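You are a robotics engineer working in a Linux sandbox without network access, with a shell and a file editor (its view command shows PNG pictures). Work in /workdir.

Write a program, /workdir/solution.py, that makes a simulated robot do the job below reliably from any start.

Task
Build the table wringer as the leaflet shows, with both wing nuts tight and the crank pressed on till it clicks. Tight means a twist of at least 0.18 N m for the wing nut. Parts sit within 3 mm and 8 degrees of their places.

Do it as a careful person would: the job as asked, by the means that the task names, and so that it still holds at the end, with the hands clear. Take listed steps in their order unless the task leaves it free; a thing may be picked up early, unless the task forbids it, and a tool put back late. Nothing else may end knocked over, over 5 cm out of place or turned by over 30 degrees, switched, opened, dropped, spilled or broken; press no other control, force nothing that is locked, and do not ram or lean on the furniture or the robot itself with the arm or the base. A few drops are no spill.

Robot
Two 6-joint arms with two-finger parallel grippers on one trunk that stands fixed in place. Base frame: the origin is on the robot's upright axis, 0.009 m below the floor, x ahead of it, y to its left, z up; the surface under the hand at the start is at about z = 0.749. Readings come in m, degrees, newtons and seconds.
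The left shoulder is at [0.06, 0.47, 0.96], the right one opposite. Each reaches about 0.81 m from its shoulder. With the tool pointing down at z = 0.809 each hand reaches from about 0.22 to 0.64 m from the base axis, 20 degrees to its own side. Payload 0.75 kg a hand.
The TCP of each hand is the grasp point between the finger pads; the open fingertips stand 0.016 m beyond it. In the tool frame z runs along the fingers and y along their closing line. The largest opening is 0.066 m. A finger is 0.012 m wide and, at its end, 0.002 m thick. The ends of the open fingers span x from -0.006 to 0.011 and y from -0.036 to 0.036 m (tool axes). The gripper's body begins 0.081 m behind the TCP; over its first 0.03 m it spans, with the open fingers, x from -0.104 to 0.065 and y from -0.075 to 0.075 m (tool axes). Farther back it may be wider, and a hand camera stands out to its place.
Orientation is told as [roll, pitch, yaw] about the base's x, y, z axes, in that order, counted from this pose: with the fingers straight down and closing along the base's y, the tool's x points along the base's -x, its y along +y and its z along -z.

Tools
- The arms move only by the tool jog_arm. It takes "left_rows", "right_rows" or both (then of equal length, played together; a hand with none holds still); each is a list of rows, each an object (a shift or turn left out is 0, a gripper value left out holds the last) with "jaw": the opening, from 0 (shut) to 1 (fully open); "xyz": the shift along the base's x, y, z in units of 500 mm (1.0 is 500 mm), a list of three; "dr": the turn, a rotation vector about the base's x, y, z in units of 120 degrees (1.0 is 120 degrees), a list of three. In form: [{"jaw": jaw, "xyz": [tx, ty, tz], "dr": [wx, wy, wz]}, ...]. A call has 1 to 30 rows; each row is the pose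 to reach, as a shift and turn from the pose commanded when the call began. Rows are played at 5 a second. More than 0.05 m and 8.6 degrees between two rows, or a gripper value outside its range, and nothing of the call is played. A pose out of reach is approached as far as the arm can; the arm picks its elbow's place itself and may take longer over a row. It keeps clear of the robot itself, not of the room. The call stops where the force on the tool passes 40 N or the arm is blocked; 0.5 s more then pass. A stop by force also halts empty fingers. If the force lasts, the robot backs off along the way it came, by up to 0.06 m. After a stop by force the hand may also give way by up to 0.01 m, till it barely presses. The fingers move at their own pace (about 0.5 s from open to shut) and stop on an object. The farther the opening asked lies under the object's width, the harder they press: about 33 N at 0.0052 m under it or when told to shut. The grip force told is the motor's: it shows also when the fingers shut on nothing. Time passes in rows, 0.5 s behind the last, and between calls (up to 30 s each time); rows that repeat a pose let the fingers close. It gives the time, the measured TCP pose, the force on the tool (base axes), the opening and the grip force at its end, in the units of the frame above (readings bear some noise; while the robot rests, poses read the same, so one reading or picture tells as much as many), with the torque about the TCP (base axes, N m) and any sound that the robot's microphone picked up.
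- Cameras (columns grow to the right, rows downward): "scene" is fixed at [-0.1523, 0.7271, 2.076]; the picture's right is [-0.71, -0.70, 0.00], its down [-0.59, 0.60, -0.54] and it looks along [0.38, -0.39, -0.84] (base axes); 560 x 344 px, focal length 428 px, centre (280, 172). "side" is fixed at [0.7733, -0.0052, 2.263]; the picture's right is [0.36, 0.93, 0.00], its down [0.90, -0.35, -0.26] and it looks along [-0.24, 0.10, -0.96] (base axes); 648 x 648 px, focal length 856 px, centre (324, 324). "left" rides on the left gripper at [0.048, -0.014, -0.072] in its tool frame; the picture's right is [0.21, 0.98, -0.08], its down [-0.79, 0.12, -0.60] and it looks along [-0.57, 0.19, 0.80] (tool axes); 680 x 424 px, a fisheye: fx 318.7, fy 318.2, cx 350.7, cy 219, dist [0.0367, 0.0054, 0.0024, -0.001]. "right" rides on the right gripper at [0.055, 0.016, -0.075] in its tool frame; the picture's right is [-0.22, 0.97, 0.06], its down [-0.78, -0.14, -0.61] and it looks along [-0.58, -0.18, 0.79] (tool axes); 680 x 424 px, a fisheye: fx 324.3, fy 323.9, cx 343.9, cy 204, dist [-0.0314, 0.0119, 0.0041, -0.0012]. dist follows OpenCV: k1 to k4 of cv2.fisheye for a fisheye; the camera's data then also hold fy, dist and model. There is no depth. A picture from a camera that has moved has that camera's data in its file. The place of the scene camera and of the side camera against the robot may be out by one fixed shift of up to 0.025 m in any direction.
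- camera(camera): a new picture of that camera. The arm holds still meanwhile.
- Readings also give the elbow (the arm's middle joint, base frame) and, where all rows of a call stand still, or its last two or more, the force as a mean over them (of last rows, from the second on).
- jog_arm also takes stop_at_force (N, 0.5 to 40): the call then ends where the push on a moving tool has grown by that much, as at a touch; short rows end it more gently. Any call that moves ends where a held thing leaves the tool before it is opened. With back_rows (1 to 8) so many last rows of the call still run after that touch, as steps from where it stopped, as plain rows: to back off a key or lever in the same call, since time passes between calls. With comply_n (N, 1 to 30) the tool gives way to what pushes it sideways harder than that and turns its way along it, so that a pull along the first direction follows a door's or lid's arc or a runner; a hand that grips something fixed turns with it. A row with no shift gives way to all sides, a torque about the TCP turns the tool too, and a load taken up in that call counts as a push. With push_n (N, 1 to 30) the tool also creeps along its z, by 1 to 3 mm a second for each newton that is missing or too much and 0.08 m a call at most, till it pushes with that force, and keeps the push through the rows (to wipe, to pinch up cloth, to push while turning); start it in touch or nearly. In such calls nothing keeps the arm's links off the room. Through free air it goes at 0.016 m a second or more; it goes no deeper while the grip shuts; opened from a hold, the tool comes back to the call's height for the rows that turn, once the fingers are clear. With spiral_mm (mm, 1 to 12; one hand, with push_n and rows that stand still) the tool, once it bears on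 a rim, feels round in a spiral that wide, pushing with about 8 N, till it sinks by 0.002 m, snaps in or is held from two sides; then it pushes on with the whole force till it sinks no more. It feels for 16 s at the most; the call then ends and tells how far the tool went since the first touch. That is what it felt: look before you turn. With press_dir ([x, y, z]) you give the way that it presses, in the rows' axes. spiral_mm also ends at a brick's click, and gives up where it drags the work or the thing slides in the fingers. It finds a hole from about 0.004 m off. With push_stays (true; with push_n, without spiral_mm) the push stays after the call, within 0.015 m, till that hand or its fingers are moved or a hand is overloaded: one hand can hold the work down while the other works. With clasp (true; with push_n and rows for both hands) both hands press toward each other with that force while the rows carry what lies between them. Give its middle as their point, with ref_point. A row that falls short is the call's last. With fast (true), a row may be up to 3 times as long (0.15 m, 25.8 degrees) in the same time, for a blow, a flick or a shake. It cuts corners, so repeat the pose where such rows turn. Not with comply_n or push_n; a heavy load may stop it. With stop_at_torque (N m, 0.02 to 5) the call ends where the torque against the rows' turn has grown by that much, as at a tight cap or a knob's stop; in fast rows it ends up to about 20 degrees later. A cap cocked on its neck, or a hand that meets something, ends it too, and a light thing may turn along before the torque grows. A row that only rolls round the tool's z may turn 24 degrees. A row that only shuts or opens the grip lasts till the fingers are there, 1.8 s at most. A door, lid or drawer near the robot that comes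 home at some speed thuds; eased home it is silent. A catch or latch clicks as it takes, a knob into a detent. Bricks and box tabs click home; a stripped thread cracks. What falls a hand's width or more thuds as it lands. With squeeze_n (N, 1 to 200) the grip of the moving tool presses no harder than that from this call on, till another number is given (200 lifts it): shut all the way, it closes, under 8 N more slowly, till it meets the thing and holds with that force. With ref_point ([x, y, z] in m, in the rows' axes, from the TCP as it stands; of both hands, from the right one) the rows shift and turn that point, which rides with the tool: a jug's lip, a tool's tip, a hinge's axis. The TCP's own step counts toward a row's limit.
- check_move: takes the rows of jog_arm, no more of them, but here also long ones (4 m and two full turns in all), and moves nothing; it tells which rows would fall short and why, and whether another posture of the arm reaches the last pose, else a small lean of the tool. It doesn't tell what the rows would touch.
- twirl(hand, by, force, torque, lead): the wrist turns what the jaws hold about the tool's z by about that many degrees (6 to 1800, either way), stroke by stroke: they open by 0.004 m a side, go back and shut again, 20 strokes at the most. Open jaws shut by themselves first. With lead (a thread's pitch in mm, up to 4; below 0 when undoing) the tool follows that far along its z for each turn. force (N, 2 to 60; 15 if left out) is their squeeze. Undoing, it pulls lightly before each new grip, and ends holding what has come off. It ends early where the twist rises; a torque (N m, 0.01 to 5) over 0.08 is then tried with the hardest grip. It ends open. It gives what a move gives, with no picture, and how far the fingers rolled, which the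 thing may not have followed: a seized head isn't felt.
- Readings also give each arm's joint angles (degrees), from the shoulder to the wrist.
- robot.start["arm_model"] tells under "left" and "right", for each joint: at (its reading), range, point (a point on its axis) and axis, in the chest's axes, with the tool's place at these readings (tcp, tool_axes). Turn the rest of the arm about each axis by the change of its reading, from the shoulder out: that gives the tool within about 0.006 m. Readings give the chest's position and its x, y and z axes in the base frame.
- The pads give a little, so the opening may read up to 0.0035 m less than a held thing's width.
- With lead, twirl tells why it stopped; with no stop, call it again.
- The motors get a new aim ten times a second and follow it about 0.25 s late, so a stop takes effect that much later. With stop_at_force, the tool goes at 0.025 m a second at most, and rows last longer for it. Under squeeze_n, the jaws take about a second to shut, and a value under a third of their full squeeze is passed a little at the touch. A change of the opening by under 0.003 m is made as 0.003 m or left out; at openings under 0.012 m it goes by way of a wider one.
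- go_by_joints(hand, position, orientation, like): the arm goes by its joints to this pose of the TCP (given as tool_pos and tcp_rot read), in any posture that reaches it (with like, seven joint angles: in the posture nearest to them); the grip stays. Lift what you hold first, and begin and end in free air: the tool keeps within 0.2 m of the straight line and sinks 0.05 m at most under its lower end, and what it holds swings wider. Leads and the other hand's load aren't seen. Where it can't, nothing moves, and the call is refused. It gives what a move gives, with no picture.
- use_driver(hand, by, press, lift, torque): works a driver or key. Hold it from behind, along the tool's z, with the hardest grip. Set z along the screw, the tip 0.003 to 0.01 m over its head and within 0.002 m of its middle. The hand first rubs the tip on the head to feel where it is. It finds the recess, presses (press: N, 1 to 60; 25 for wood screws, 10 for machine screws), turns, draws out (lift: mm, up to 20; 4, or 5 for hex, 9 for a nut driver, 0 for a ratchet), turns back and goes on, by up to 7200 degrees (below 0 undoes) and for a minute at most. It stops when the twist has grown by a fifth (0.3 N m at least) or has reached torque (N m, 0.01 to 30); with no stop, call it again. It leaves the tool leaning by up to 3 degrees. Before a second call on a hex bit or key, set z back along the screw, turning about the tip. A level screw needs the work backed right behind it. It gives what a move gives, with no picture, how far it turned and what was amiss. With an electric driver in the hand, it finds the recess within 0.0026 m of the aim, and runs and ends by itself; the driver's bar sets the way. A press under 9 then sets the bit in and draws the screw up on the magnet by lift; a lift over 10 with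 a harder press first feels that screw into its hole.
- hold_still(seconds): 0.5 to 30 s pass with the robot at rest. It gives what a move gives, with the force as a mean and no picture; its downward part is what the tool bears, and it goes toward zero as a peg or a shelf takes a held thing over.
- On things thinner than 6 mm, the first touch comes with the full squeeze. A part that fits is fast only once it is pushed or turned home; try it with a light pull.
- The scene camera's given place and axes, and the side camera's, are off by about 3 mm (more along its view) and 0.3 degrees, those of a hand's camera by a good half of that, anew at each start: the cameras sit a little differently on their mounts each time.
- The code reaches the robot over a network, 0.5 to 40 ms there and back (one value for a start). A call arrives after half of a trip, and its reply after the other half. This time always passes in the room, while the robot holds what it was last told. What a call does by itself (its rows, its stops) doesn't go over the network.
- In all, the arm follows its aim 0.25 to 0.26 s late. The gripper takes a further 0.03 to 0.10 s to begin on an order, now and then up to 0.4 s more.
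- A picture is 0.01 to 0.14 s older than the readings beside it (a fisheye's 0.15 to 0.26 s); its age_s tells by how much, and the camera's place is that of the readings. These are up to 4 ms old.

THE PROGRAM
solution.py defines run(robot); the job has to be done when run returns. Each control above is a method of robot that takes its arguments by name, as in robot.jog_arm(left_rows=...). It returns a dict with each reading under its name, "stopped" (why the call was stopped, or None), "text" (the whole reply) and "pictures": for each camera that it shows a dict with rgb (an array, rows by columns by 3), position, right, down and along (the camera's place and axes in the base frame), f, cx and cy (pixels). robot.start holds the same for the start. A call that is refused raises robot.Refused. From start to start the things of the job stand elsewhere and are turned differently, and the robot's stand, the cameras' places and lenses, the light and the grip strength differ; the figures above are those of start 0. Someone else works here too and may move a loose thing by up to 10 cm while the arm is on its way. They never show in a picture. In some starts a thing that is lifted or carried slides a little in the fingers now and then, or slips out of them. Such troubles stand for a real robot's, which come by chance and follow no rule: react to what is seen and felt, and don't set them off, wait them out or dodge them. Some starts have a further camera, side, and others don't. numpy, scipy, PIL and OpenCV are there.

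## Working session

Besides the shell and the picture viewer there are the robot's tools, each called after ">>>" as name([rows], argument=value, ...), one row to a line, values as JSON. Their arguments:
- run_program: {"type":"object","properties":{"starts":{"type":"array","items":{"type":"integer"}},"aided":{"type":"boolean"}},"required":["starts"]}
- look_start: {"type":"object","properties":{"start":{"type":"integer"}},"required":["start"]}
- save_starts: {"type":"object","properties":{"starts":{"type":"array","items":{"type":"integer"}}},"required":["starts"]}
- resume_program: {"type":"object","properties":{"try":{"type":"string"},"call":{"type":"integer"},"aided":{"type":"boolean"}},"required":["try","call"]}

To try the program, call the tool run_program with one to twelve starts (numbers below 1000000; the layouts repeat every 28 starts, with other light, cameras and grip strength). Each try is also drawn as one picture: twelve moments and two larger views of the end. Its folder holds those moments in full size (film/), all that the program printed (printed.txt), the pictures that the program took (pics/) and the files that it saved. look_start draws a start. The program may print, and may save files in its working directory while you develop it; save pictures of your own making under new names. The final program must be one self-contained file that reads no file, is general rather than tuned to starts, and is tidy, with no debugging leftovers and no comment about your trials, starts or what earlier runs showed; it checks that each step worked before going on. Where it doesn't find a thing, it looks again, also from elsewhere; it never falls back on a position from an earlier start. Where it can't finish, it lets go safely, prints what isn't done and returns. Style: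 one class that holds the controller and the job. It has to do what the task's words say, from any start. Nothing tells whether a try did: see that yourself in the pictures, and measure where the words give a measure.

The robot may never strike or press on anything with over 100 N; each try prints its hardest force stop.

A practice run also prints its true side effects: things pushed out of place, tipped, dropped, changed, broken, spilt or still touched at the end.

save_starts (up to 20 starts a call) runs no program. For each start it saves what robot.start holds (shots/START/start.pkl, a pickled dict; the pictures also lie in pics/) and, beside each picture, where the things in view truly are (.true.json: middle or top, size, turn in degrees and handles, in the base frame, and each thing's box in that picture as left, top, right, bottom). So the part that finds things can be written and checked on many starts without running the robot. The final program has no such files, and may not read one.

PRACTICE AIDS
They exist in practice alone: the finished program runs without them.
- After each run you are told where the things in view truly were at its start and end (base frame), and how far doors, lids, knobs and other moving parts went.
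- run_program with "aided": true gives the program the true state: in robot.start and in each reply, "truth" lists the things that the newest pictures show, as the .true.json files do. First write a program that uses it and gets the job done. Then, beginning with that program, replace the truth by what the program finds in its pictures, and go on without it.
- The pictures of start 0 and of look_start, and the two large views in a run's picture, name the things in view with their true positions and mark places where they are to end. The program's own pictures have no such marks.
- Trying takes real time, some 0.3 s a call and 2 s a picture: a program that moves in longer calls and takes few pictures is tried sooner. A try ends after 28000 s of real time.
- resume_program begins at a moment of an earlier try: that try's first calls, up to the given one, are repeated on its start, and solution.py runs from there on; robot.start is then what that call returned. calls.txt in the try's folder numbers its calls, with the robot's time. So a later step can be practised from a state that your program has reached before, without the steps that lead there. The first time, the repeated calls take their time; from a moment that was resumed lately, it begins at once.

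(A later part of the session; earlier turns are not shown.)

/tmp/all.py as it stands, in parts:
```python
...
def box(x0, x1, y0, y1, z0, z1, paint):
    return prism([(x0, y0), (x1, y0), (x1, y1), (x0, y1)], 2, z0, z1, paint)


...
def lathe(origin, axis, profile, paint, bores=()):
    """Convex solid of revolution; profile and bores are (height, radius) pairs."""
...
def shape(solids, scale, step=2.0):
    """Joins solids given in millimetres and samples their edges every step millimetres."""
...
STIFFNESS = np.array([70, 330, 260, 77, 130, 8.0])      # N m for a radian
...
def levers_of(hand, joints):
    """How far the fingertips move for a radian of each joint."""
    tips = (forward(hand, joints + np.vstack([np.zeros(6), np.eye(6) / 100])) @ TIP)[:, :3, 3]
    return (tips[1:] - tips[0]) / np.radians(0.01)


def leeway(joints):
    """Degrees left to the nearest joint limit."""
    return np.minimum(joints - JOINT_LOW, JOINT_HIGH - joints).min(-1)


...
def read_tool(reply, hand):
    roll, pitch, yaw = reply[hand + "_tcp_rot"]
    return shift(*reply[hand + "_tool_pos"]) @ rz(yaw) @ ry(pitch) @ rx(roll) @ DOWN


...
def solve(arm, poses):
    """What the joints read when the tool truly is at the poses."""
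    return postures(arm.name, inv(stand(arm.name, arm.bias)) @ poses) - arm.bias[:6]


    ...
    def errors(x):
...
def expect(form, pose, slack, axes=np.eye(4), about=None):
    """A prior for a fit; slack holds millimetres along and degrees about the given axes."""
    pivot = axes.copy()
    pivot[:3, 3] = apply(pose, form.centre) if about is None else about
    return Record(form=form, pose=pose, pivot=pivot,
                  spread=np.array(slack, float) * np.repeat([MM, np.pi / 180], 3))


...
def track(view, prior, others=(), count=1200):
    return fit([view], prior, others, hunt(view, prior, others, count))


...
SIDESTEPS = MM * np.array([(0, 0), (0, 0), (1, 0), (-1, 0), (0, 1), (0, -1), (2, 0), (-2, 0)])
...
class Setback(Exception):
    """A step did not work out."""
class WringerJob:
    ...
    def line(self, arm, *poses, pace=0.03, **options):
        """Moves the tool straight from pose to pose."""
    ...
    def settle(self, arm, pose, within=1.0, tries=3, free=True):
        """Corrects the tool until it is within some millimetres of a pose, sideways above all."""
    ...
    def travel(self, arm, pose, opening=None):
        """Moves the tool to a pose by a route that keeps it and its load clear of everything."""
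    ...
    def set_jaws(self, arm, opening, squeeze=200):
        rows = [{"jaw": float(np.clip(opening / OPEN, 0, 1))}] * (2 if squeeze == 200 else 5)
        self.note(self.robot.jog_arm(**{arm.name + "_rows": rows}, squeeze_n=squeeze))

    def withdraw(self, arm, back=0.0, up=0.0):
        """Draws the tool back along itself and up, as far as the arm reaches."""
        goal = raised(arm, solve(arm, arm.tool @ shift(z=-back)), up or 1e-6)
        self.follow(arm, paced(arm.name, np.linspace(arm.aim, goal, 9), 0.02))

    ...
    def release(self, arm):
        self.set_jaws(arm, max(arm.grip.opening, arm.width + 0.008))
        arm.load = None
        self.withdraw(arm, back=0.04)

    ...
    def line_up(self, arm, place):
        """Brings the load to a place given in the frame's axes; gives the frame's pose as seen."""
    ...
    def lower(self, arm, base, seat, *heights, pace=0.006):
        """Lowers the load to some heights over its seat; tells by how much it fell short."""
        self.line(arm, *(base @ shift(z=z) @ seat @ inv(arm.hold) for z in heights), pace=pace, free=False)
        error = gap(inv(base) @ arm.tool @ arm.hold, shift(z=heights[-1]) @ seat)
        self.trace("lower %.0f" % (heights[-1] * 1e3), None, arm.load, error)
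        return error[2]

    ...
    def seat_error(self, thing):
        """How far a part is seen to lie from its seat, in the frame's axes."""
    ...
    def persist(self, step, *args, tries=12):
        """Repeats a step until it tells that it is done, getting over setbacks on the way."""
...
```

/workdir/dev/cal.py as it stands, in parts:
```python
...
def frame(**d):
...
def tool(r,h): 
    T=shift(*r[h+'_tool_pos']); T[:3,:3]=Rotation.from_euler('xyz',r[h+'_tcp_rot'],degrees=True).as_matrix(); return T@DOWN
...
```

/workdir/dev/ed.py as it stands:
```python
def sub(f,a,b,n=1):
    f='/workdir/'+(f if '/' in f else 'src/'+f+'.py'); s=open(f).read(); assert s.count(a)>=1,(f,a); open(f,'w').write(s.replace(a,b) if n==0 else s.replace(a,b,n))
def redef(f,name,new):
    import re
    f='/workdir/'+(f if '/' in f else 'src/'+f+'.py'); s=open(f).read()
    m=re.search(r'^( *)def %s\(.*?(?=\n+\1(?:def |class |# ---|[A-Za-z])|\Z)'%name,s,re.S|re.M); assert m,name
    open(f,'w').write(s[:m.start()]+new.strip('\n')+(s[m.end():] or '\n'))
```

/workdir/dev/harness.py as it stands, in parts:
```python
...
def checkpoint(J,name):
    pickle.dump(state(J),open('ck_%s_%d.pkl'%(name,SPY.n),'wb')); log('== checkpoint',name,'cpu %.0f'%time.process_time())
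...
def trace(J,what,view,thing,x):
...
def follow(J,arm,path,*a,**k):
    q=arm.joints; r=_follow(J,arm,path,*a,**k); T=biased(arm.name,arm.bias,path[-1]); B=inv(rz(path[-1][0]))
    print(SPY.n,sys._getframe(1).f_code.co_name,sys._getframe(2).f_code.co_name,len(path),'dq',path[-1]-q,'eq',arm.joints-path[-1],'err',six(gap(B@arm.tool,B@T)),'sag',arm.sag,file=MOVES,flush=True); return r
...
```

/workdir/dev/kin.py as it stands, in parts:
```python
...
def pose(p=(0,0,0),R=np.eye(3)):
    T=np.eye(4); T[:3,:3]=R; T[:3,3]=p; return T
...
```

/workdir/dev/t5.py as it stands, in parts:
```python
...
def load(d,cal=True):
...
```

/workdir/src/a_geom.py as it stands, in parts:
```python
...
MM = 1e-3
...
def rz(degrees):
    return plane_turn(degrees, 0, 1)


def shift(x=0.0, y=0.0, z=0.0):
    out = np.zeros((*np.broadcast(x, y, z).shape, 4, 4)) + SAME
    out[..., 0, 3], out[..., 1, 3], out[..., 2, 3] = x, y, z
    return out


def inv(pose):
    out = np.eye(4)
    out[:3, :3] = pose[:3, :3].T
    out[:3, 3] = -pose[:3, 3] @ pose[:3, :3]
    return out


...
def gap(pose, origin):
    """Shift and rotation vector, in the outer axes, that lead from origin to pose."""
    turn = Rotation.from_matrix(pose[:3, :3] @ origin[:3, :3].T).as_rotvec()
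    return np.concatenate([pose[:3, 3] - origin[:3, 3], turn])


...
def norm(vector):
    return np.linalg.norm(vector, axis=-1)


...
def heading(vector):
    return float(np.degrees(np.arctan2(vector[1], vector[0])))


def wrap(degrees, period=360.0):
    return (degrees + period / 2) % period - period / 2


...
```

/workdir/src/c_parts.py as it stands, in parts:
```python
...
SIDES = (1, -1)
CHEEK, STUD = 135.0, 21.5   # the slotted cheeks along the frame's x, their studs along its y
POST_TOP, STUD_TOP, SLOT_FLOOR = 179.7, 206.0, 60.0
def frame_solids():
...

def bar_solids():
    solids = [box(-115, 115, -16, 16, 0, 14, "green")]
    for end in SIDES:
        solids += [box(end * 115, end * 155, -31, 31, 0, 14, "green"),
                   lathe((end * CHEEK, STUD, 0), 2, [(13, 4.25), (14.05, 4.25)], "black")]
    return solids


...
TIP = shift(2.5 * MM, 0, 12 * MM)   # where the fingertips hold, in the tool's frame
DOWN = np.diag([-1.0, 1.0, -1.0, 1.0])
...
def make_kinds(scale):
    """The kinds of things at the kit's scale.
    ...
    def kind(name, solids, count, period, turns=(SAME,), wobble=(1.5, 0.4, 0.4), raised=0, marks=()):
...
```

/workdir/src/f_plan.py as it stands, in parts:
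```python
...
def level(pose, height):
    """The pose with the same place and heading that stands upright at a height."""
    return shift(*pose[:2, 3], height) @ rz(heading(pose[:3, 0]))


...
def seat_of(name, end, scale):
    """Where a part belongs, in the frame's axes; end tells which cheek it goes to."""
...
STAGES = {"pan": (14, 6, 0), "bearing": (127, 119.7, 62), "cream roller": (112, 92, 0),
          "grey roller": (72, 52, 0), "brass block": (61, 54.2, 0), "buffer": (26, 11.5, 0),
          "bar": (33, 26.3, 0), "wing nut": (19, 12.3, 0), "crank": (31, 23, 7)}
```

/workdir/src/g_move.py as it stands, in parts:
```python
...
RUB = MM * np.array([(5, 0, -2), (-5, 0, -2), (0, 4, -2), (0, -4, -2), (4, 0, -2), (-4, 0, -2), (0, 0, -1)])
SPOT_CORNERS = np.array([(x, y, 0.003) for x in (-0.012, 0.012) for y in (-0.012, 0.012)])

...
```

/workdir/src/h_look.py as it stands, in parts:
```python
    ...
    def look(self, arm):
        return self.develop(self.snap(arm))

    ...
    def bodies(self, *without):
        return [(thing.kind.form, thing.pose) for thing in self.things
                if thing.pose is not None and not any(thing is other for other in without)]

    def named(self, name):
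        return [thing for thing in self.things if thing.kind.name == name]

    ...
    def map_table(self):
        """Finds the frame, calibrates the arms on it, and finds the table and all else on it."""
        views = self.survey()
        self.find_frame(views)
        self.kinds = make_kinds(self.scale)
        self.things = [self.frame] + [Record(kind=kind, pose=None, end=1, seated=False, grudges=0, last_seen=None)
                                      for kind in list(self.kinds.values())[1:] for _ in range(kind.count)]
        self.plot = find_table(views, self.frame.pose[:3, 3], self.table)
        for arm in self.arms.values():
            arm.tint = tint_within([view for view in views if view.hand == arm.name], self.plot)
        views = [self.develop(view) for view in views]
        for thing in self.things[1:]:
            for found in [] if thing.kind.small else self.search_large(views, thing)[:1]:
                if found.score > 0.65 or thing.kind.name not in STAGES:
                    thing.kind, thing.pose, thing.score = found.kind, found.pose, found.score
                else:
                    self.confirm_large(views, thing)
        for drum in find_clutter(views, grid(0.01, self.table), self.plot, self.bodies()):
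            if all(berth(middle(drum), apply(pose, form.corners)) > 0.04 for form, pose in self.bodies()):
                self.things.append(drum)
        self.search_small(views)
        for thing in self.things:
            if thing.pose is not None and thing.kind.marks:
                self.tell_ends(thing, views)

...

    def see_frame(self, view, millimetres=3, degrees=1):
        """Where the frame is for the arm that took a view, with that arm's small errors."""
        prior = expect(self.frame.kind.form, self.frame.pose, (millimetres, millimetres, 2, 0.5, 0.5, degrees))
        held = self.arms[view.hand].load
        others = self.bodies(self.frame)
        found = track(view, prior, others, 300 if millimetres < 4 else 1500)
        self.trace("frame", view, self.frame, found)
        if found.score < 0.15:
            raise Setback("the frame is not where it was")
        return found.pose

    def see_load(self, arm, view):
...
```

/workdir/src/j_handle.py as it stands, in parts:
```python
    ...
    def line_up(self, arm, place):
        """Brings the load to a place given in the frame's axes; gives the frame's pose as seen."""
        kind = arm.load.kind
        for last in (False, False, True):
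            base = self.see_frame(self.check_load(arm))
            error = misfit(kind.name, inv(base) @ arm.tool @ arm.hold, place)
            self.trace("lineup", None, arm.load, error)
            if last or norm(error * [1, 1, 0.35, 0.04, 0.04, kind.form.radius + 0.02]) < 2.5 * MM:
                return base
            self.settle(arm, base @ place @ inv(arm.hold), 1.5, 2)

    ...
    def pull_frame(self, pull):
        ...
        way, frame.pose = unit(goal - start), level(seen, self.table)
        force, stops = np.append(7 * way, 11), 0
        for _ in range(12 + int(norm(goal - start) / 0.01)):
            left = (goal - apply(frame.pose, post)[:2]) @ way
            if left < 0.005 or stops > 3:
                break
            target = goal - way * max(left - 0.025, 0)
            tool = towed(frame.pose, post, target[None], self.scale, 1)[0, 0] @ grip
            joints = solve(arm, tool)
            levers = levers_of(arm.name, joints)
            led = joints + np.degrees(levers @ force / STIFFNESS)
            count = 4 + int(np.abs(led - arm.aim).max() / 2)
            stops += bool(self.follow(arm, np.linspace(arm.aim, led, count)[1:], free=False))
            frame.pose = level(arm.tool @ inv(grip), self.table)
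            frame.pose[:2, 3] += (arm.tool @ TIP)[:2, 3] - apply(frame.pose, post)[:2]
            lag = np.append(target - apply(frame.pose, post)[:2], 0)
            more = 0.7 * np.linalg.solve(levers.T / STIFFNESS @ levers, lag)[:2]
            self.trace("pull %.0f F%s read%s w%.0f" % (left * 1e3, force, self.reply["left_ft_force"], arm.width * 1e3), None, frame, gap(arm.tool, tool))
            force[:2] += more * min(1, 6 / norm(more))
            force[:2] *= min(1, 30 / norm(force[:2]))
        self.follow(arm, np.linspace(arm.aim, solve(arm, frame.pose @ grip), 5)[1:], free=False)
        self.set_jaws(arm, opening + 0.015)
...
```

View /tmp/t.jpg

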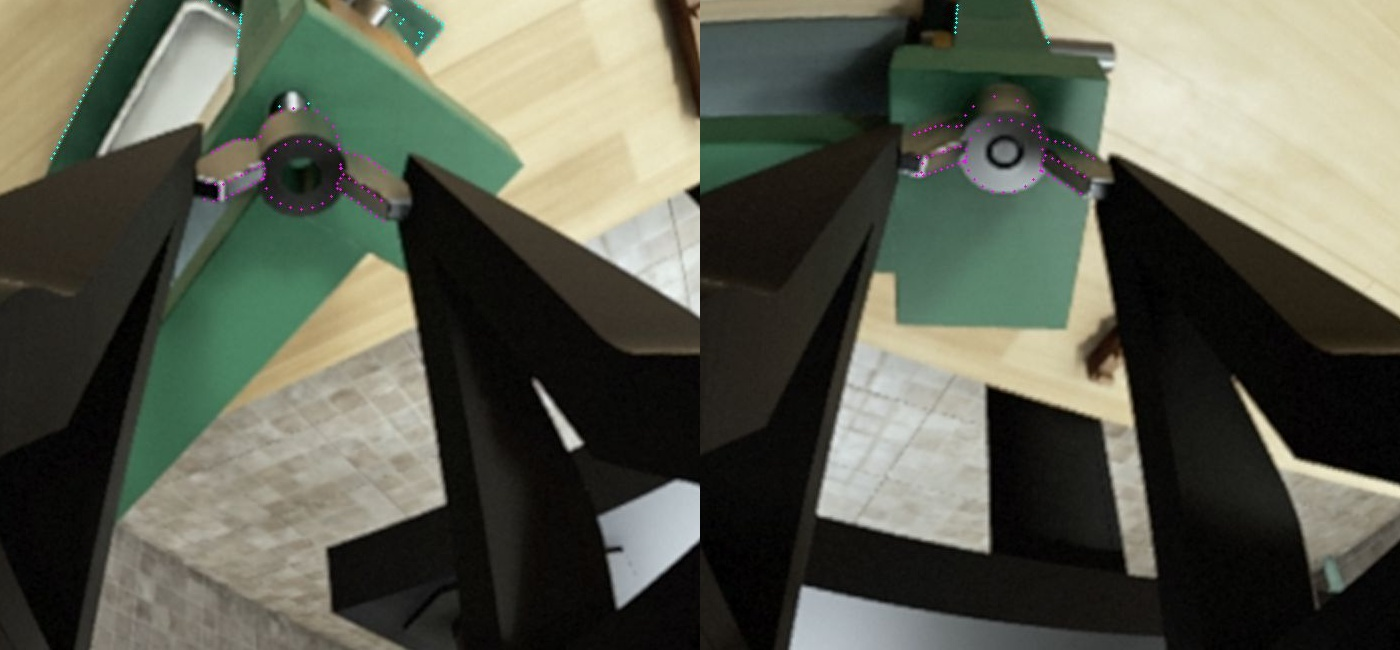

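```bash
cd /workdir; cat > src/k_fasten.py <<'EOF'

    # ------------------------------------------------------------ nuts and crank

    def turn(self, arm, nut, grip, *angles, free=False):
        """Rolls the tool clockwise about a nut's axis; gives the twist that it then exerts."""
        self.line(arm, *nut @ rz(-np.array(angles, float)) @ grip, pace=0.07, free=free)
        return -read_tool(self.reply, arm.name)[:3, 2] @ self.reply[arm.name + "_moment"]

    def start_nut(self, arm, seat):
        """Turns a nut, held by the tips of its wings, onto its stud until it bears a pull."""
        lined_up, entry, _ = np.array(STAGES["wing nut"]) * self.scale * MM
        seats = seat @ rz(np.arange(0, 360, 5))
        seat = seats[np.abs(solve(arm, self.frame.pose @ seats @ inv(arm.hold))[:, 5] + 155).argmin()]
        for aside in SIDESTEPS:
            aim = shift(*aside) @ seat
            self.travel(arm, self.frame.pose @ shift(z=lined_up + 0.012) @ aim @ inv(arm.hold))
            base = self.line_up(arm, shift(z=lined_up) @ aim)
            pressed, grip = base @ shift(z=entry - 0.009) @ aim, inv(arm.hold)
            if leeway(solve(arm, shift(z=0.012) @ pressed @ rz(-np.arange(0, 311, 31)) @ grip)).min() < -3:
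                raise Setback("it sits askew in the fingers")
            self.lower(arm, base, aim, entry + 0.002, entry - 0.009, pace=0.004)
            self.turn(arm, pressed, grip, 100, 200, 310)
            resting = arm.tool
            self.line(arm, shift(z=0.009) @ resting, pace=0.006, free=False)
            self.trace("pulltest", None, arm.load, gap(arm.tool, resting))
            if arm.tool[2, 3] - resting[2, 3] < 0.0045:
                self.line(arm, resting, pace=0.006, free=False)
                arm.load.pose = level(resting @ arm.hold, (resting @ arm.hold)[2, 3])
                return self.release(arm)
            self.withdraw(arm, up=0.02)
        raise Setback("its thread does not catch")

    def tighten(self, nut):
        """Runs a nut down by its boss; where that slips, the fingers' edges drive its wings."""
        arm, form, opening = self.arms["left"], nut.kind.form, nut.kind.grips[0].opening
        grip = shift(z=0.0105) @ DOWN @ inv(TIP)
        axis = nut.pose @ rz(solve(arm, nut.pose @ grip)[5])   # angles about it are the wrist's roll
        self.travel(arm, axis @ shift(z=0.03) @ grip, opening)
        view = self.look(arm)
        floor = (self.see_frame(view) @ seat_of("wing nut", nut.end, self.scale))[2, 3]
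        found = max((track(view, expect(form, nut.pose @ rz(yaw), (1.5, 1.5, 1.5, 0.3, 0.3, 8)),
                           self.bodies(nut), 300) for yaw in range(0, 180, 20)), key=lambda f: f.score)
        self.trace("nut", view, nut, found)
        roll, twist = wrap(heading(axis[:3, 0]) - heading(found.pose[:3, 0]) + 150, 180) - 60, 0
        self.turn(arm, axis @ shift(z=0.03), grip, roll, free=True)
        for _ in range(22):
            self.turn(arm, axis, grip, (arm.joints[5] + roll) / 2, roll, free=True)
            self.settle(arm, axis @ rz(-roll) @ grip, 2, 1)
            self.set_jaws(arm, 0)
            self.trace("boss w%.1f" % (arm.width * 1e3), None, nut, gap(arm.tool, shift(z=floor - axis[2, 3]) @ axis @ rz(-roll) @ grip))
            if not 0.009 < arm.width < 0.02:
                raise Setback("the fingers missed its boss")
            twist = 0
            while twist < TIGHT and roll < (60 if twist < SNUG else 152):
                roll += 45 if twist < SNUG else 8
                twist = max(twist, self.turn(arm, axis, grip, roll))
                self.trace("twist %.2f" % twist, None, nut, gap(arm.tool, axis @ rz(-roll) @ grip))
            self.set_jaws(arm, opening)
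            nut.pose = axis @ rz(90 - roll + 38 * (twist >= TIGHT))
            if twist >= TIGHT:
                break
            roll -= 180 if twist < SNUG else 195
            axis[2, 3] = max(axis[2, 3] - PITCH / 2, floor)
        self.withdraw(arm, back=0.04)
        return twist >= TIGHT

    def slip_crank_on(self, arm, seat):
        """Slides the crank's hub onto the shaft, far enough for it to hang there."""
        crank = arm.load
        lined_up, entry, let_go = np.array(STAGES["crank"]) * self.scale * MM
        shaft = inv(self.frame.pose) @ self.named("cream roller")[0].pose
        seat = shift(x=shaft[0, 3]) @ seat
        self.travel(arm, self.frame.pose @ shift(x=lined_up + 0.015) @ seat @ inv(arm.hold))
        for aside in SIDESTEPS:
            aim = shift(0, *1.5 * aside[::-1]) @ seat
            base = self.line_up(arm, shift(x=lined_up) @ aim)
            self.line(arm, base @ shift(x=entry) @ aim @ inv(arm.hold), pace=0.004, free=False)
            for force in (2, 4, 7):
                self.push(arm, base @ shift(x=let_go) @ aim @ inv(arm.hold), -base[:3, 0] * force)
                left = gap(inv(base) @ arm.tool @ arm.hold, seat)
                self.trace("slip", None, crank, left)
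                if left[0] < let_go + 0.004:
                    break
            self.push(arm, arm.tool, np.zeros(3))
            if left[0] < entry - 0.009:
                crank.pose = self.frame.pose @ shift(x=left[0]) @ seat
                return self.release(arm)
            self.line(arm, base @ shift(x=lined_up) @ seat @ inv(arm.hold), pace=0.01)
        raise Setback("it does not go on")

    def push(self, arm, tool, force):
        """Holds the tool at a pose and leads the soft joints so that the fingertips exert a force."""
        joints = solve(arm, tool)
        led = joints + np.degrees(levers_of(arm.name, joints) @ force / STIFFNESS)
        count = 4 + int(np.abs(led - arm.aim).max() / 2)
        return self.follow(arm, np.linspace(arm.aim, led, count)[1:], free=False)
EOF
cd dev; python - <<'EOF'
from ed import *
sub('g_move','SPOT_CORNERS =','SNUG, TIGHT, PITCH = 0.13, 0.42, 1 * MM   # twists in N m: a nut begins to bear, and is surely tight\nSPOT_CORNERS =')
sub('j_handle','''            joints = solve(arm, tool)
            levers = levers_of(arm.name, joints)
            led = joints + np.degrees(levers @ force / STIFFNESS)
            count = 4 + int(np.abs(led - arm.aim).max() / 2)
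            stops += bool(self.follow(arm, np.linspace(arm.aim, led, count)[1:], free=False))
''','''            levers = levers_of(arm.name, solve(arm, tool))
            stops += bool(self.push(arm, tool, force))
''')
redef('h_look','see_frame','''    def see_frame(self, view, millimetres=3, degrees=1):
        """Where the frame is for the arm that took a view, with that arm's small errors."""
        bar = [thing for thing in self.named("bar") if thing.seated]
        form = self.frame.kind.capped if bar else self.frame.kind.form
        prior = expect(form, self.frame.pose, (millimetres, millimetres, 2, 0.5, 0.5, degrees))
        found = track(view, prior, self.bodies(self.frame, *bar), 300 if millimetres < 4 else 1500)
        self.trace("frame", view, self.frame, found)
        if found.score < 0.15:
            raise Setback("the frame is not where it was")
        return found.pose
''')
sub('c_parts','''def bar_solids():
    solids = [box(-115, 115, -16, 16, 0, 14, "green")]
    for end in SIDES:
        solids += [box(end * 115, end * 155, -31, 31, 0, 14, "green"),
                   lathe((end * CHEEK, STUD, 0), 2,''','''def bar_solids(z=0):
    solids = [box(-115, 115, -16, 16, z, z + 14, "green")]
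    for end in SIDES:
        solids += [box(end * 115, end * 155, -31, 31, z, z + 14, "green"),
                   lathe((end * CHEEK, STUD, z), 2,''')
sub('h_look','form = self.frame.kind.capped if bar else self.frame.kind.form','form = self.capped_frame if bar else self.frame.kind.form')
sub('h_look','''        self.kinds = make_kinds(self.scale)
''','''        self.kinds = make_kinds(self.scale)
        self.capped_frame = shape(frame_solids() + bar_solids(POST_TOP), self.scale, 4)
''')
sub('j_handle','''norm(error * [1, 1, 0.35, 0.04, 0.04, kind.form.radius + 0.02]) < 2.5 * MM:
                return base
            self.settle(arm, base @ place @ inv(arm.hold), 1.5, 2)''','''norm(error * [*weights, 0.04, 0.04, kind.form.radius + 0.02]) < 2.5 * MM:
                return base
            self.settle(arm, base @ place @ inv(arm.hold), 0.7 if kind.name == "crank" else 1.5, 2)''')
sub('j_handle','''        kind = arm.load.kind
        for last''','''        kind = arm.load.kind
        weights = (0.35, 1.5, 1.5) if kind.name == "crank" else (1, 1, 0.35)
        for last''')
EOF
cd ..; cat > dev/x4.py <<'EOF'
RESUME=['/workdir/runs/019_start48/ck_end_760.pkl']
def fixup(J): J.capped_frame = shape(frame_solids() + bar_solids(POST_TOP), J.scale, 4)
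def main(J):
    for t,e in zip(J.named('wing nut'),SIDES):
        t.end=e; J.persist(J.advance,t); checkpoint(J,'started'); J.persist(J.tighten,t); J.seat_error(t); t.seated=True
    checkpoint(J,'nuts')
    t=J.named('crank')[0]
    f=WringerJob.slip_crank_on
    def g(J,arm,seat): J.crank_seat=seat; checkpoint(J,'crank'); return f(J,arm,seat)
    WringerJob.slip_crank_on=g
    J.persist(J.advance,t,tries=4); checkpoint(J,'slipped'); J.seat_error(t); J.seat_error(J.named('cream roller')[0])
EOF
dev/mk dev/harness.py dev/x4.py; cat > dev/lo <<'EOF'
#!/bin/bash
# lo RUN from to [exclude-regex]
awk -v a=${2:-0} -v b=${3:-99999} '($1+0>=a && $1+0<=b) || $1+0==0' /workdir/runs/$1*/out.txt | grep -Ev "${4:-ZZZ}" | sed 's/  */ /g; s/\. / /g; s/\[ /[/g; s/-0 /0 /g' | cut -c1-200
EOF
chmod +x dev/lo
```

```text
(no output)
```

>>> resume_program(try="019_start48", call=760, aided=true)

```text
start 48: the program ran to its end; ended at 1678 s after 384 calls; force stops 0; side effects: none; picture: runs/025_start48/film.png
truly, at the start (base frame, m): green wringer frame middle [0.625, 0.071, 0.834], turned -78.0 degrees; white drip pan middle [0.607, 0.304, 0.745], turned -162.0 degrees; wooden bearing block middle [0.528, 0.549, 0.746], turned -169.0 degrees; wooden bearing block middle [0.617, -0.125, 0.746], turned 109.0 degrees; brass pressure block middle [0.424, -0.209, 0.758], turned 139.0 degrees; brass pressure block middle [0.51, -0.143, 0.758], turned -35.0 degrees; red rubber buffer middle [0.447, 0.414, 0.746], turned -173.0 degrees; red rubber buffer middle [0.463, -0.323, 0.746], turned 8.0 degrees; cream drive roller middle [0.481, 0.07, 0.761], turned -7.0 degrees; grey top roller middle [0.403, 0.076, 0.761], turned 177.0 degrees; green top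 bar middle [0.753, 0.5, 0.743], turned -87.0 degrees; wing nut middle [0.534, -0.306, 0.744], turned -90.0 degrees; wing nut middle [0.577, -0.162, 0.744], turned 31.0 degrees; green wringer crank middle [0.614, -0.315, 0.749], turned 16.0 degrees; wooden roller rest middle [0.438, 0.075, 0.75], turned -93.0 degrees
truly, at the end (base frame, m): green wringer frame middle [0.516, 0.484, 0.834], turned -68.0 degrees; white drip pan middle [0.518, 0.483, 0.753], turned -68.0 degrees; wooden bearing block middle [0.564, 0.366, 0.802], turned 112.0 degrees; wooden bearing block middle [0.469, 0.601, 0.802], turned -68.0 degrees; brass pressure block middle [0.564, 0.367, 0.874], turned 112.0 degrees; brass pressure block middle [0.469, 0.601, 0.874], turned -68.0 degrees; cream drive roller middle [0.52, 0.472, 0.813], turned -158.0 degrees; grey top roller middle [0.518, 0.483, 0.851], turned -158.0 degrees; green top bar middle [0.517, 0.485, 0.912], turned -68.0 degrees; wing nut middle [0.582, 0.374, 0.929], turned -143.0 degrees; wing nut middle [0.488, 0.609, 0.929], turned -120.0 degrees; green wringer crank middle [0.422, 0.297, 0.749], turned -90.0 degrees; wooden roller rest middle [0.434, 0.076, 0.75], turned -93.0 degrees
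```

```bash
cd /workdir; dev/lo 025 0 9999 "twist 0.0|lying|grasp|down"
```

```text
 760 1051 resumed /workdir/runs/019_start48/ck_end_760.pkl
 760 1051 LEG wing right cost 0.9 at [534.8 -307.4 739.1] tilt 10 odd
 775 1074 LEG wing right cost 10.6 at [484.7 -323.5 741.9] tilt 43 [382.8 63 736.9]
 783 1084 load wing s27 w25 n83 [-0.3 0 -0.1 0.2 -0.1 0 ] dw -1.4
 785 1091 load wing s21 w22 n89 [0.1 -0.3 0.5 -0.1 -1 0.1] dw -1.4
 789 1096 LEG wing left cost 0.2 at [382.8 63 745.6] tilt 0 seat
 798 1110 load wing s26 w26 n84 [0.2 0 -0.3 0.3 0.4 -0.2] dw -1.4
 801 1119 load wing s25 w26 n88 [-0.2 -0.1 0.5 0 -0.3 0.1] dw -1.4
 801 1119 frame frame s53 w45 n243 [-0.8 -0.4 -1.8 -0.6 -0.1 -0.2] 
 801 1119 lineup wing [2.4 0 9.8 -0.2 0.7 0 ] 
 804 1122 load wing s24 w23 n86 [0 0 0.1 0 0 0 ] dw -1.4
 804 1122 frame frame s53 w45 n243 [-1.1 -0.5 -1.8 -0.6 -0.1 -0.1] 
 804 1122 lineup wing [-0.4 0.9 -0.8 -0.2 0.8 0 ] 
 805 1124 lower 3 wing [1.4 0.1 4.6 0.6 -0.8 -0.3] 
 807 1131 pulltest wing [-2.8 -1.7 1.5 -0.1 0.7 -0.3] 
 810 1135 == checkpoint started cpu 8
 812 1138 frame frame s69 w67 n73 [-0.2 -0.5 -0.1 0 0 -0.9] 
 812 1138 nut wing s19 w19 n99 [0.7 -1.2 0 0 0 6.7] 
 815 1144 boss w12.5 wing [-1.4 -2.1 6.7 -0.1 0.2 -0.2] 
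 823 1158 boss w12.9 wing [-0.5 0.1 5.5 0.2 0.3 0.1] 
 830 1170 boss w12.9 wing [-0.4 0.7 4.9 0.2 0.1 0.4] 
 837 1182 boss w12.9 wing [-0.8 -0.1 4.3 -0.3 0.2 0 ] 
 844 1194 boss w12.5 wing [-1.1 -1.2 5 -0.2 0.2 0.1] 
 851 1206 boss w12.9 wing [-0.9 -0.1 3.9 -0.3 0.2 0 ] 
 858 1218 boss w12.9 wing [-0.1 -0.1 3.5 -0.2 0.2 0.2] 
 865 1230 boss w12.9 wing [-0.2 0 2.7 0 0.2 0 ] 
 872 1243 boss w12.9 wing [-0.6 -0.2 2.3 -0.1 0 0.2] 
 879 1255 boss w12.9 wing [-0.6 -0.6 1.6 -0.1 0 0.4] 
 886 1267 boss w12.9 wing [-0.3 0.3 1.3 0 -0.1 0 ] 
 893 1279 boss w12.9 wing [0.1 0.3 0.9 -0.1 0.1 0.2] 
 896 1283 twist 0.20 wing [-0.3 -2.1 -0.1 -0.3 -0.1 1 ] 
 897 1284 twist 0.20 wing [-0.5 -1.5 -0.2 -0.3 0 0.9] 
 898 1285 twist 0.27 wing [-0.6 -1.1 -0.2 -0.3 0 1.6] 
 899 1286 twist 0.43 wing [-0.5 -1.2 -0.2 -0.3 -0.1 2.6] 
 903 1290 frame frame s39 w38 n209 [0.5 -2.6 -2.4 0 -0.3 -0.8] 
 903 1290 seated wing s16 w16 n80 [-0.4 -3.5 -2.1 -0.2 -0.3 -0.8] 
 905 1292 frame frame s43 w40 n161 [-0.7 -1.6 -1.4 -0.4 0.1 -0.6] 
 905 1292 seated wing s19 w18 n94 [-1.9 -1.7 -0.2 -0.7 0.8 -1.1] 
 907 1296 frame frame s55 w53 n305 [-1.5 -0.2 -0.4 -0.3 0.4 -0.4] 
 907 1296 seated wing s22 w21 n88 [-0.6 -1 -0.3 -0.5 1 -0.5] 
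 907 1296 SEAT wing [1.3 -2 1 -0.7 0 0 ] [0 -1.3 0.2] tilt 0 yaw -143.0 z [0.919, 0.939]
 907 1296 LEG wing right cost 1.6 at [573.9 -161.5 742.1] tilt 30 odd
 920 1315 LEG wing right cost 14.1 at [484.6 -254 741.9] tilt 0 [485.5 -428.6 742.8]
 929 1326 load wing s29 w29 n71 [0.8 0 -2 0.1 0.5 -0.1] dw -1.4
 931 1330 load wing s26 w27 n71 [-0.2 -0.2 -0.2 -0.3 -0.5 0 ] dw -1.4
 935 1335 LEG wing right cost 9.0 at [482.8 -419.1 741.9] tilt 30 [382.8 63 737.9]
 945 1346 load wing s31 w31 n67 [0.6 0 -1.6 -0.6 0.8 1.5] dw -1.4
 947 1350 load wing s39 w38 n66 [0.5 -0.3 -2.5 0.1 -4.1 -1.1] dw -1.4
 951 1356 LEG wing left cost 0.2 at [382.8 63 745.6] tilt 0 seat
 961 1370 load wing s25 w25 n85 [0.7 0 -0.6 0.1 0.3 -0.1] dw -1.4
 964 1380 load wing s25 w23 n83 [0.2 -0.1 -0.2 0.1 -0.3 -0.4] dw -1.4
 964 1380 frame frame s44 w39 n328 [-0.7 -2.1 -0.2 -0.4 -0.2 -0.4] 
 964 1380 lineup wing [0 2.4 16.5 0.3 0.2 0 ] 
 966 1382 load wing s23 w22 n84 [-0.1 0 0.1 -0.2 0.3 0.2] dw -1.4
 966 1382 frame frame s45 w42 n289 [-1.4 -1.7 0.1 -0.4 0 -0.4] 
 966 1382 lineup wing [-0.2 0 -1 0.5 -0.2 0 ] 
 967 1385 lower 3 wing [-1.2 2.3 11.2 1.3 0.2 -0.3] 
 969 1392 pulltest wing [0.1 0.2 9.3 0.4 0.1 0 ] 
 973 1402 load wing s25 w25 n85 [3.6 0.1 0.7 0.6 -3.6 -1.9] dw -1.4
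 973 1402 frame frame s45 w40 n304 [-1.2 -2 -0.3 -0.4 -0.1 -0.4] 
 973 1402 lineup wing [1.6 3 12.9 -2.9 2.1 0 ] 
 975 1404 load wing s28 w27 n88 [0.3 0 -1 0.4 -0.6 -0.5] dw -1.4
 975 1404 frame frame s45 w43 n281 [-0.8 -1.8 0.4 -0.5 -0.1 -0.4] 
 975 1404 lineup wing [1 0 -0.6 -0.4 0.8 0 ] 
 976 1406 lower 3 wing [1.4 0.4 5.6 0.3 -0.2 0 ] 
 978 1413 pulltest wing [-2.8 -0.8 1.1 -0.3 0.9 0.1] 
 981 1417 == checkpoint started cpu 21
 983 1421 frame frame s57 w56 n129 [-0.8 0.2 -0.9 0 0.2 0 ] 
 983 1421 nut wing s17 w17 n98 [-0.3 0.2 0 0 0 -5.9] 
 986 1426 boss w12.9 wing [-1.1 -2.1 7 -0.3 0.5 -0.1] 
 993 1438 boss w12.9 wing [-1.8 -1.2 5.2 -0.2 0.3 0 ] 
1000 1450 boss w12.9 wing [-1.9 -0.9 5 -0.1 0.3 0.1] 
1007 1462 boss w12.9 wing [-1.5 -1.1 4.8 0 0.2 0 ] 
1014 1474 boss w12.9 wing [-1.6 -0.9 5.8 0 0.3 -0.1] 
1021 1486 boss w12.9 wing [-1.7 -0.6 4.1 0.1 0.3 0.1] 
1028 1499 boss w12.5 wing [-0.3 -1.9 4 -0.3 0.1 0 ] 
1035 1511 boss w12.9 wing [-1 -1.2 3.6 -0.2 0 0.1] 
1042 1523 boss w12.9 wing [-1.7 0 2.2 0 0.3 0.2] 
1049 1535 boss w12.9 wing [-1 -0.9 2.5 0.1 0.3 0.1] 
1056 1547 boss w12.9 wing [-1.5 -0.3 2.1 0 0.1 0 ] 
1063 1559 boss w12.9 wing [-1.4 -0.2 0.6 -0.1 0.2 0 ] 
1066 1564 twist 0.18 wing [-1.3 -0.1 -1.1 -0.1 0.6 1.3] 
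1067 1565 twist 0.21 wing [-1.2 0 -1.1 -0.2 0.6 1.8] 
1068 1566 twist 0.26 wing [-0.8 0 -1.2 -0.1 0.5 2 ] 
1069 1566 twist 0.26 wing [-0.7 -0.2 -1.2 -0.1 0.5 1.3] 
1070 1567 twist 0.26 wing [-0.9 -0.4 -1.1 -0.1 0.5 1.2] 
1071 1568 twist 0.26 wing [-0.8 -0.1 -1.2 -0.1 0.7 0.9] 
1072 1569 twist 0.35 wing [-1.1 0.1 -1.2 -0.1 0.6 2.5] 
1073 1570 twist 0.41 wing [-1.1 -0.1 -1.3 -0.2 0.6 3.4] 
1074 1571 twist 0.58 wing [-1.1 -0.2 -1.3 -0.2 0.6 4 ] 
1078 1575 frame frame s48 w38 n480 [0.5 -1.8 0.5 -0.1 -0.1 -0.2] 
1078 1575 seated wing s20 w21 n83 [-0.8 -1.4 0.2 -0.2 -0.5 -0.3] 
1080 1577 frame frame s50 w49 n250 [-0.5 -1.6 -1.1 -0.5 -0.4 -0.3] 
1080 1577 seated wing s22 w23 n64 [-1.8 -0.8 -1.9 -0.5 -0.5 0 ] 
1080 1577 SEAT wing [1.5 -0.8 1.2 0.1 -0.1 0 ] [0.6 1.8 0.2] tilt 0 yaw -120.0 z [0.919, 0.939]
1080 1577 == checkpoint nuts cpu 23
1080 1577 LEG crank right cost 11.3 at [613.5 -315 744.1] tilt 20 [342.1 43.6 748.8]
1090 1591 load crank s58 w60 n37 [-0.8 -0.8 -0.3 0.4 -1.2 -0.1] dw -1.4
1092 1594 load crank s52 w52 n37 [0 -0.1 0 -0.2 0.3 -0.2] dw -1.4
1096 1600 LEG crank left cost 4.2 at [378.8 75.2 747.4] tilt 29 seat
1105 1612 load crank s30 w26 n106 [-0.2 -0.1 -0.8 -1.1 2.6 0.7] dw -0.1
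1105 1612 == checkpoint crank cpu 26
1107 1617 load crank s40 w41 n100 [-0.1 -0.2 -0.4 -1.8 3.5 -0.5] dw -0.1
1107 1617 frame frame s0 w0 n0 [0 0 0 0 0 0.] 
1107 1617 SETBACK the frame is not where it was
1112 1628 LEG crank left cost 4.1 at [410.1 302.3 747.4] tilt 29 seat
1120 1635 load crank s43 w41 n111 [0.7 -0.2 0.2 1 -2 0.2] dw -0.1
1120 1635 == checkpoint crank cpu 29
1122 1641 load crank s37 w35 n112 [0.1 -0.2 0.2 0.3 -0.6 0.6] dw -0.1
1122 1641 frame frame s0 w0 n0 [0 0 0 0 0 0.] 
1122 1641 SETBACK the frame is not where it was
1127 1652 LEG crank left cost 4.1 at [410.1 302.3 747.4] tilt 29 seat
1137 1661 load crank s43 w41 n112 [0.1 -0.2 -0.4 0.9 -2.5 -0.2] dw -0.1
1137 1661 == checkpoint crank cpu 31
1139 1667 load crank s39 w38 n112 [0.1 -0.1 0 0.3 -0.8 0.7] dw -0.1
1139 1667 frame frame s0 w0 n0 [0 0 0 0 0 0.] 
1139 1667 SETBACK the frame is not where it was
Traceback (most recent call last):
 File "solution.py", line 2352, in run
 try: main(J)
 ~~~~^^^
 File "solution.py", line 2366, in main
 J.persist(J.advance,t,tries=4); checkpoint(J,'slipped'); J.seat_error(t); J.seat_error(J.named('cream roller')[0])
 ~~~~~~~~~^^^^^^^^^^^^^^^^^^^^^
 File "solution.py", line 2256, in persist
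 raise Setback(why)
<run_path>.Setback: the frame is not where it was
1144 1678 == checkpoint end cpu 32
```

```bash
cd /workdir; dev/tl 025* 1107 1105 1090 1098; python - <<'EOF'
import cv2
a=cv2.imread('/tmp/t.jpg'); cv2.imwrite('/tmp/t.jpg',cv2.resize(a,None,fx=.8,fy=.8,interpolation=cv2.INTER_AREA))
EOF
ls runs/025*/v109* runs/025*/v110*
```

```text
runs/025_start48/v1090.jpg
runs/025_start48/v1092.jpg
runs/025_start48/v1099.jpg
runs/025_start48/v1101.jpg
runs/025_start48/v1105.jpg
runs/025_start48/v1107.jpg[ WARN:0@0.023] global loadsave.cpp:275 findDecoder imread_('/workdir/runs/025_start48/v1098.jpg'): can't open/read file: check file path/integrity
Traceback (most recent call last):
  File "/workdir/dev/tl", line 8, in <module>
    im=np.vstack([np.hstack(ims[i:i+c]) for i in range(0,len(ims),c)]); s=min(1,1600/im.shape[1])
                  ~~~~~~~~~^^^^^^^^^^^^
ValueError: all the input arrays must have same number of dimensions, but the array at index 0 has 3 dimension(s) and the array at index 1 has 1 dimension(s)
```

View /tmp/t.jpg

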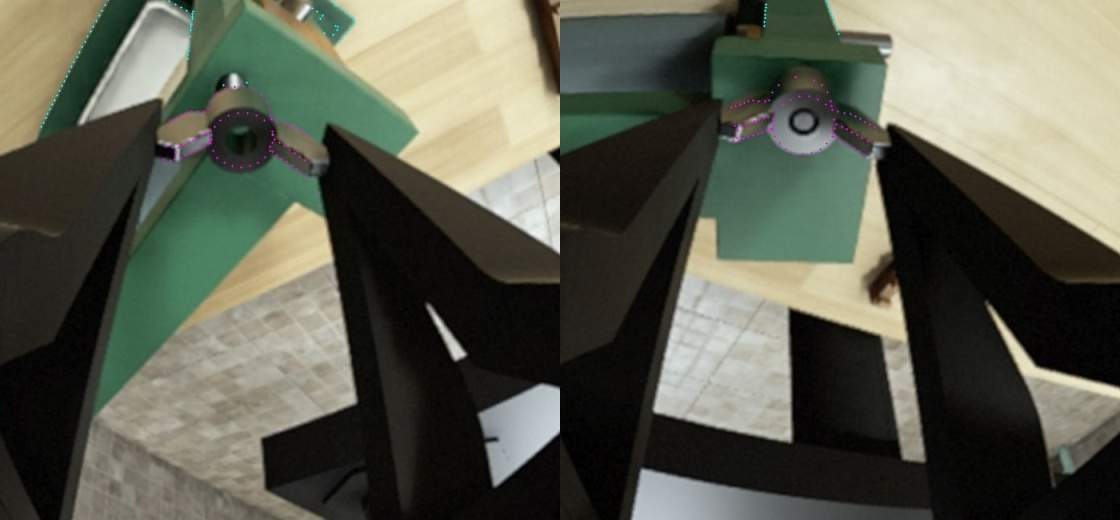

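```bash
cd /workdir; sed -i 's/1600/1300/' dev/tl; dev/tl '025*' 1107 1105 1090 1101
```

```text
(no output)
```

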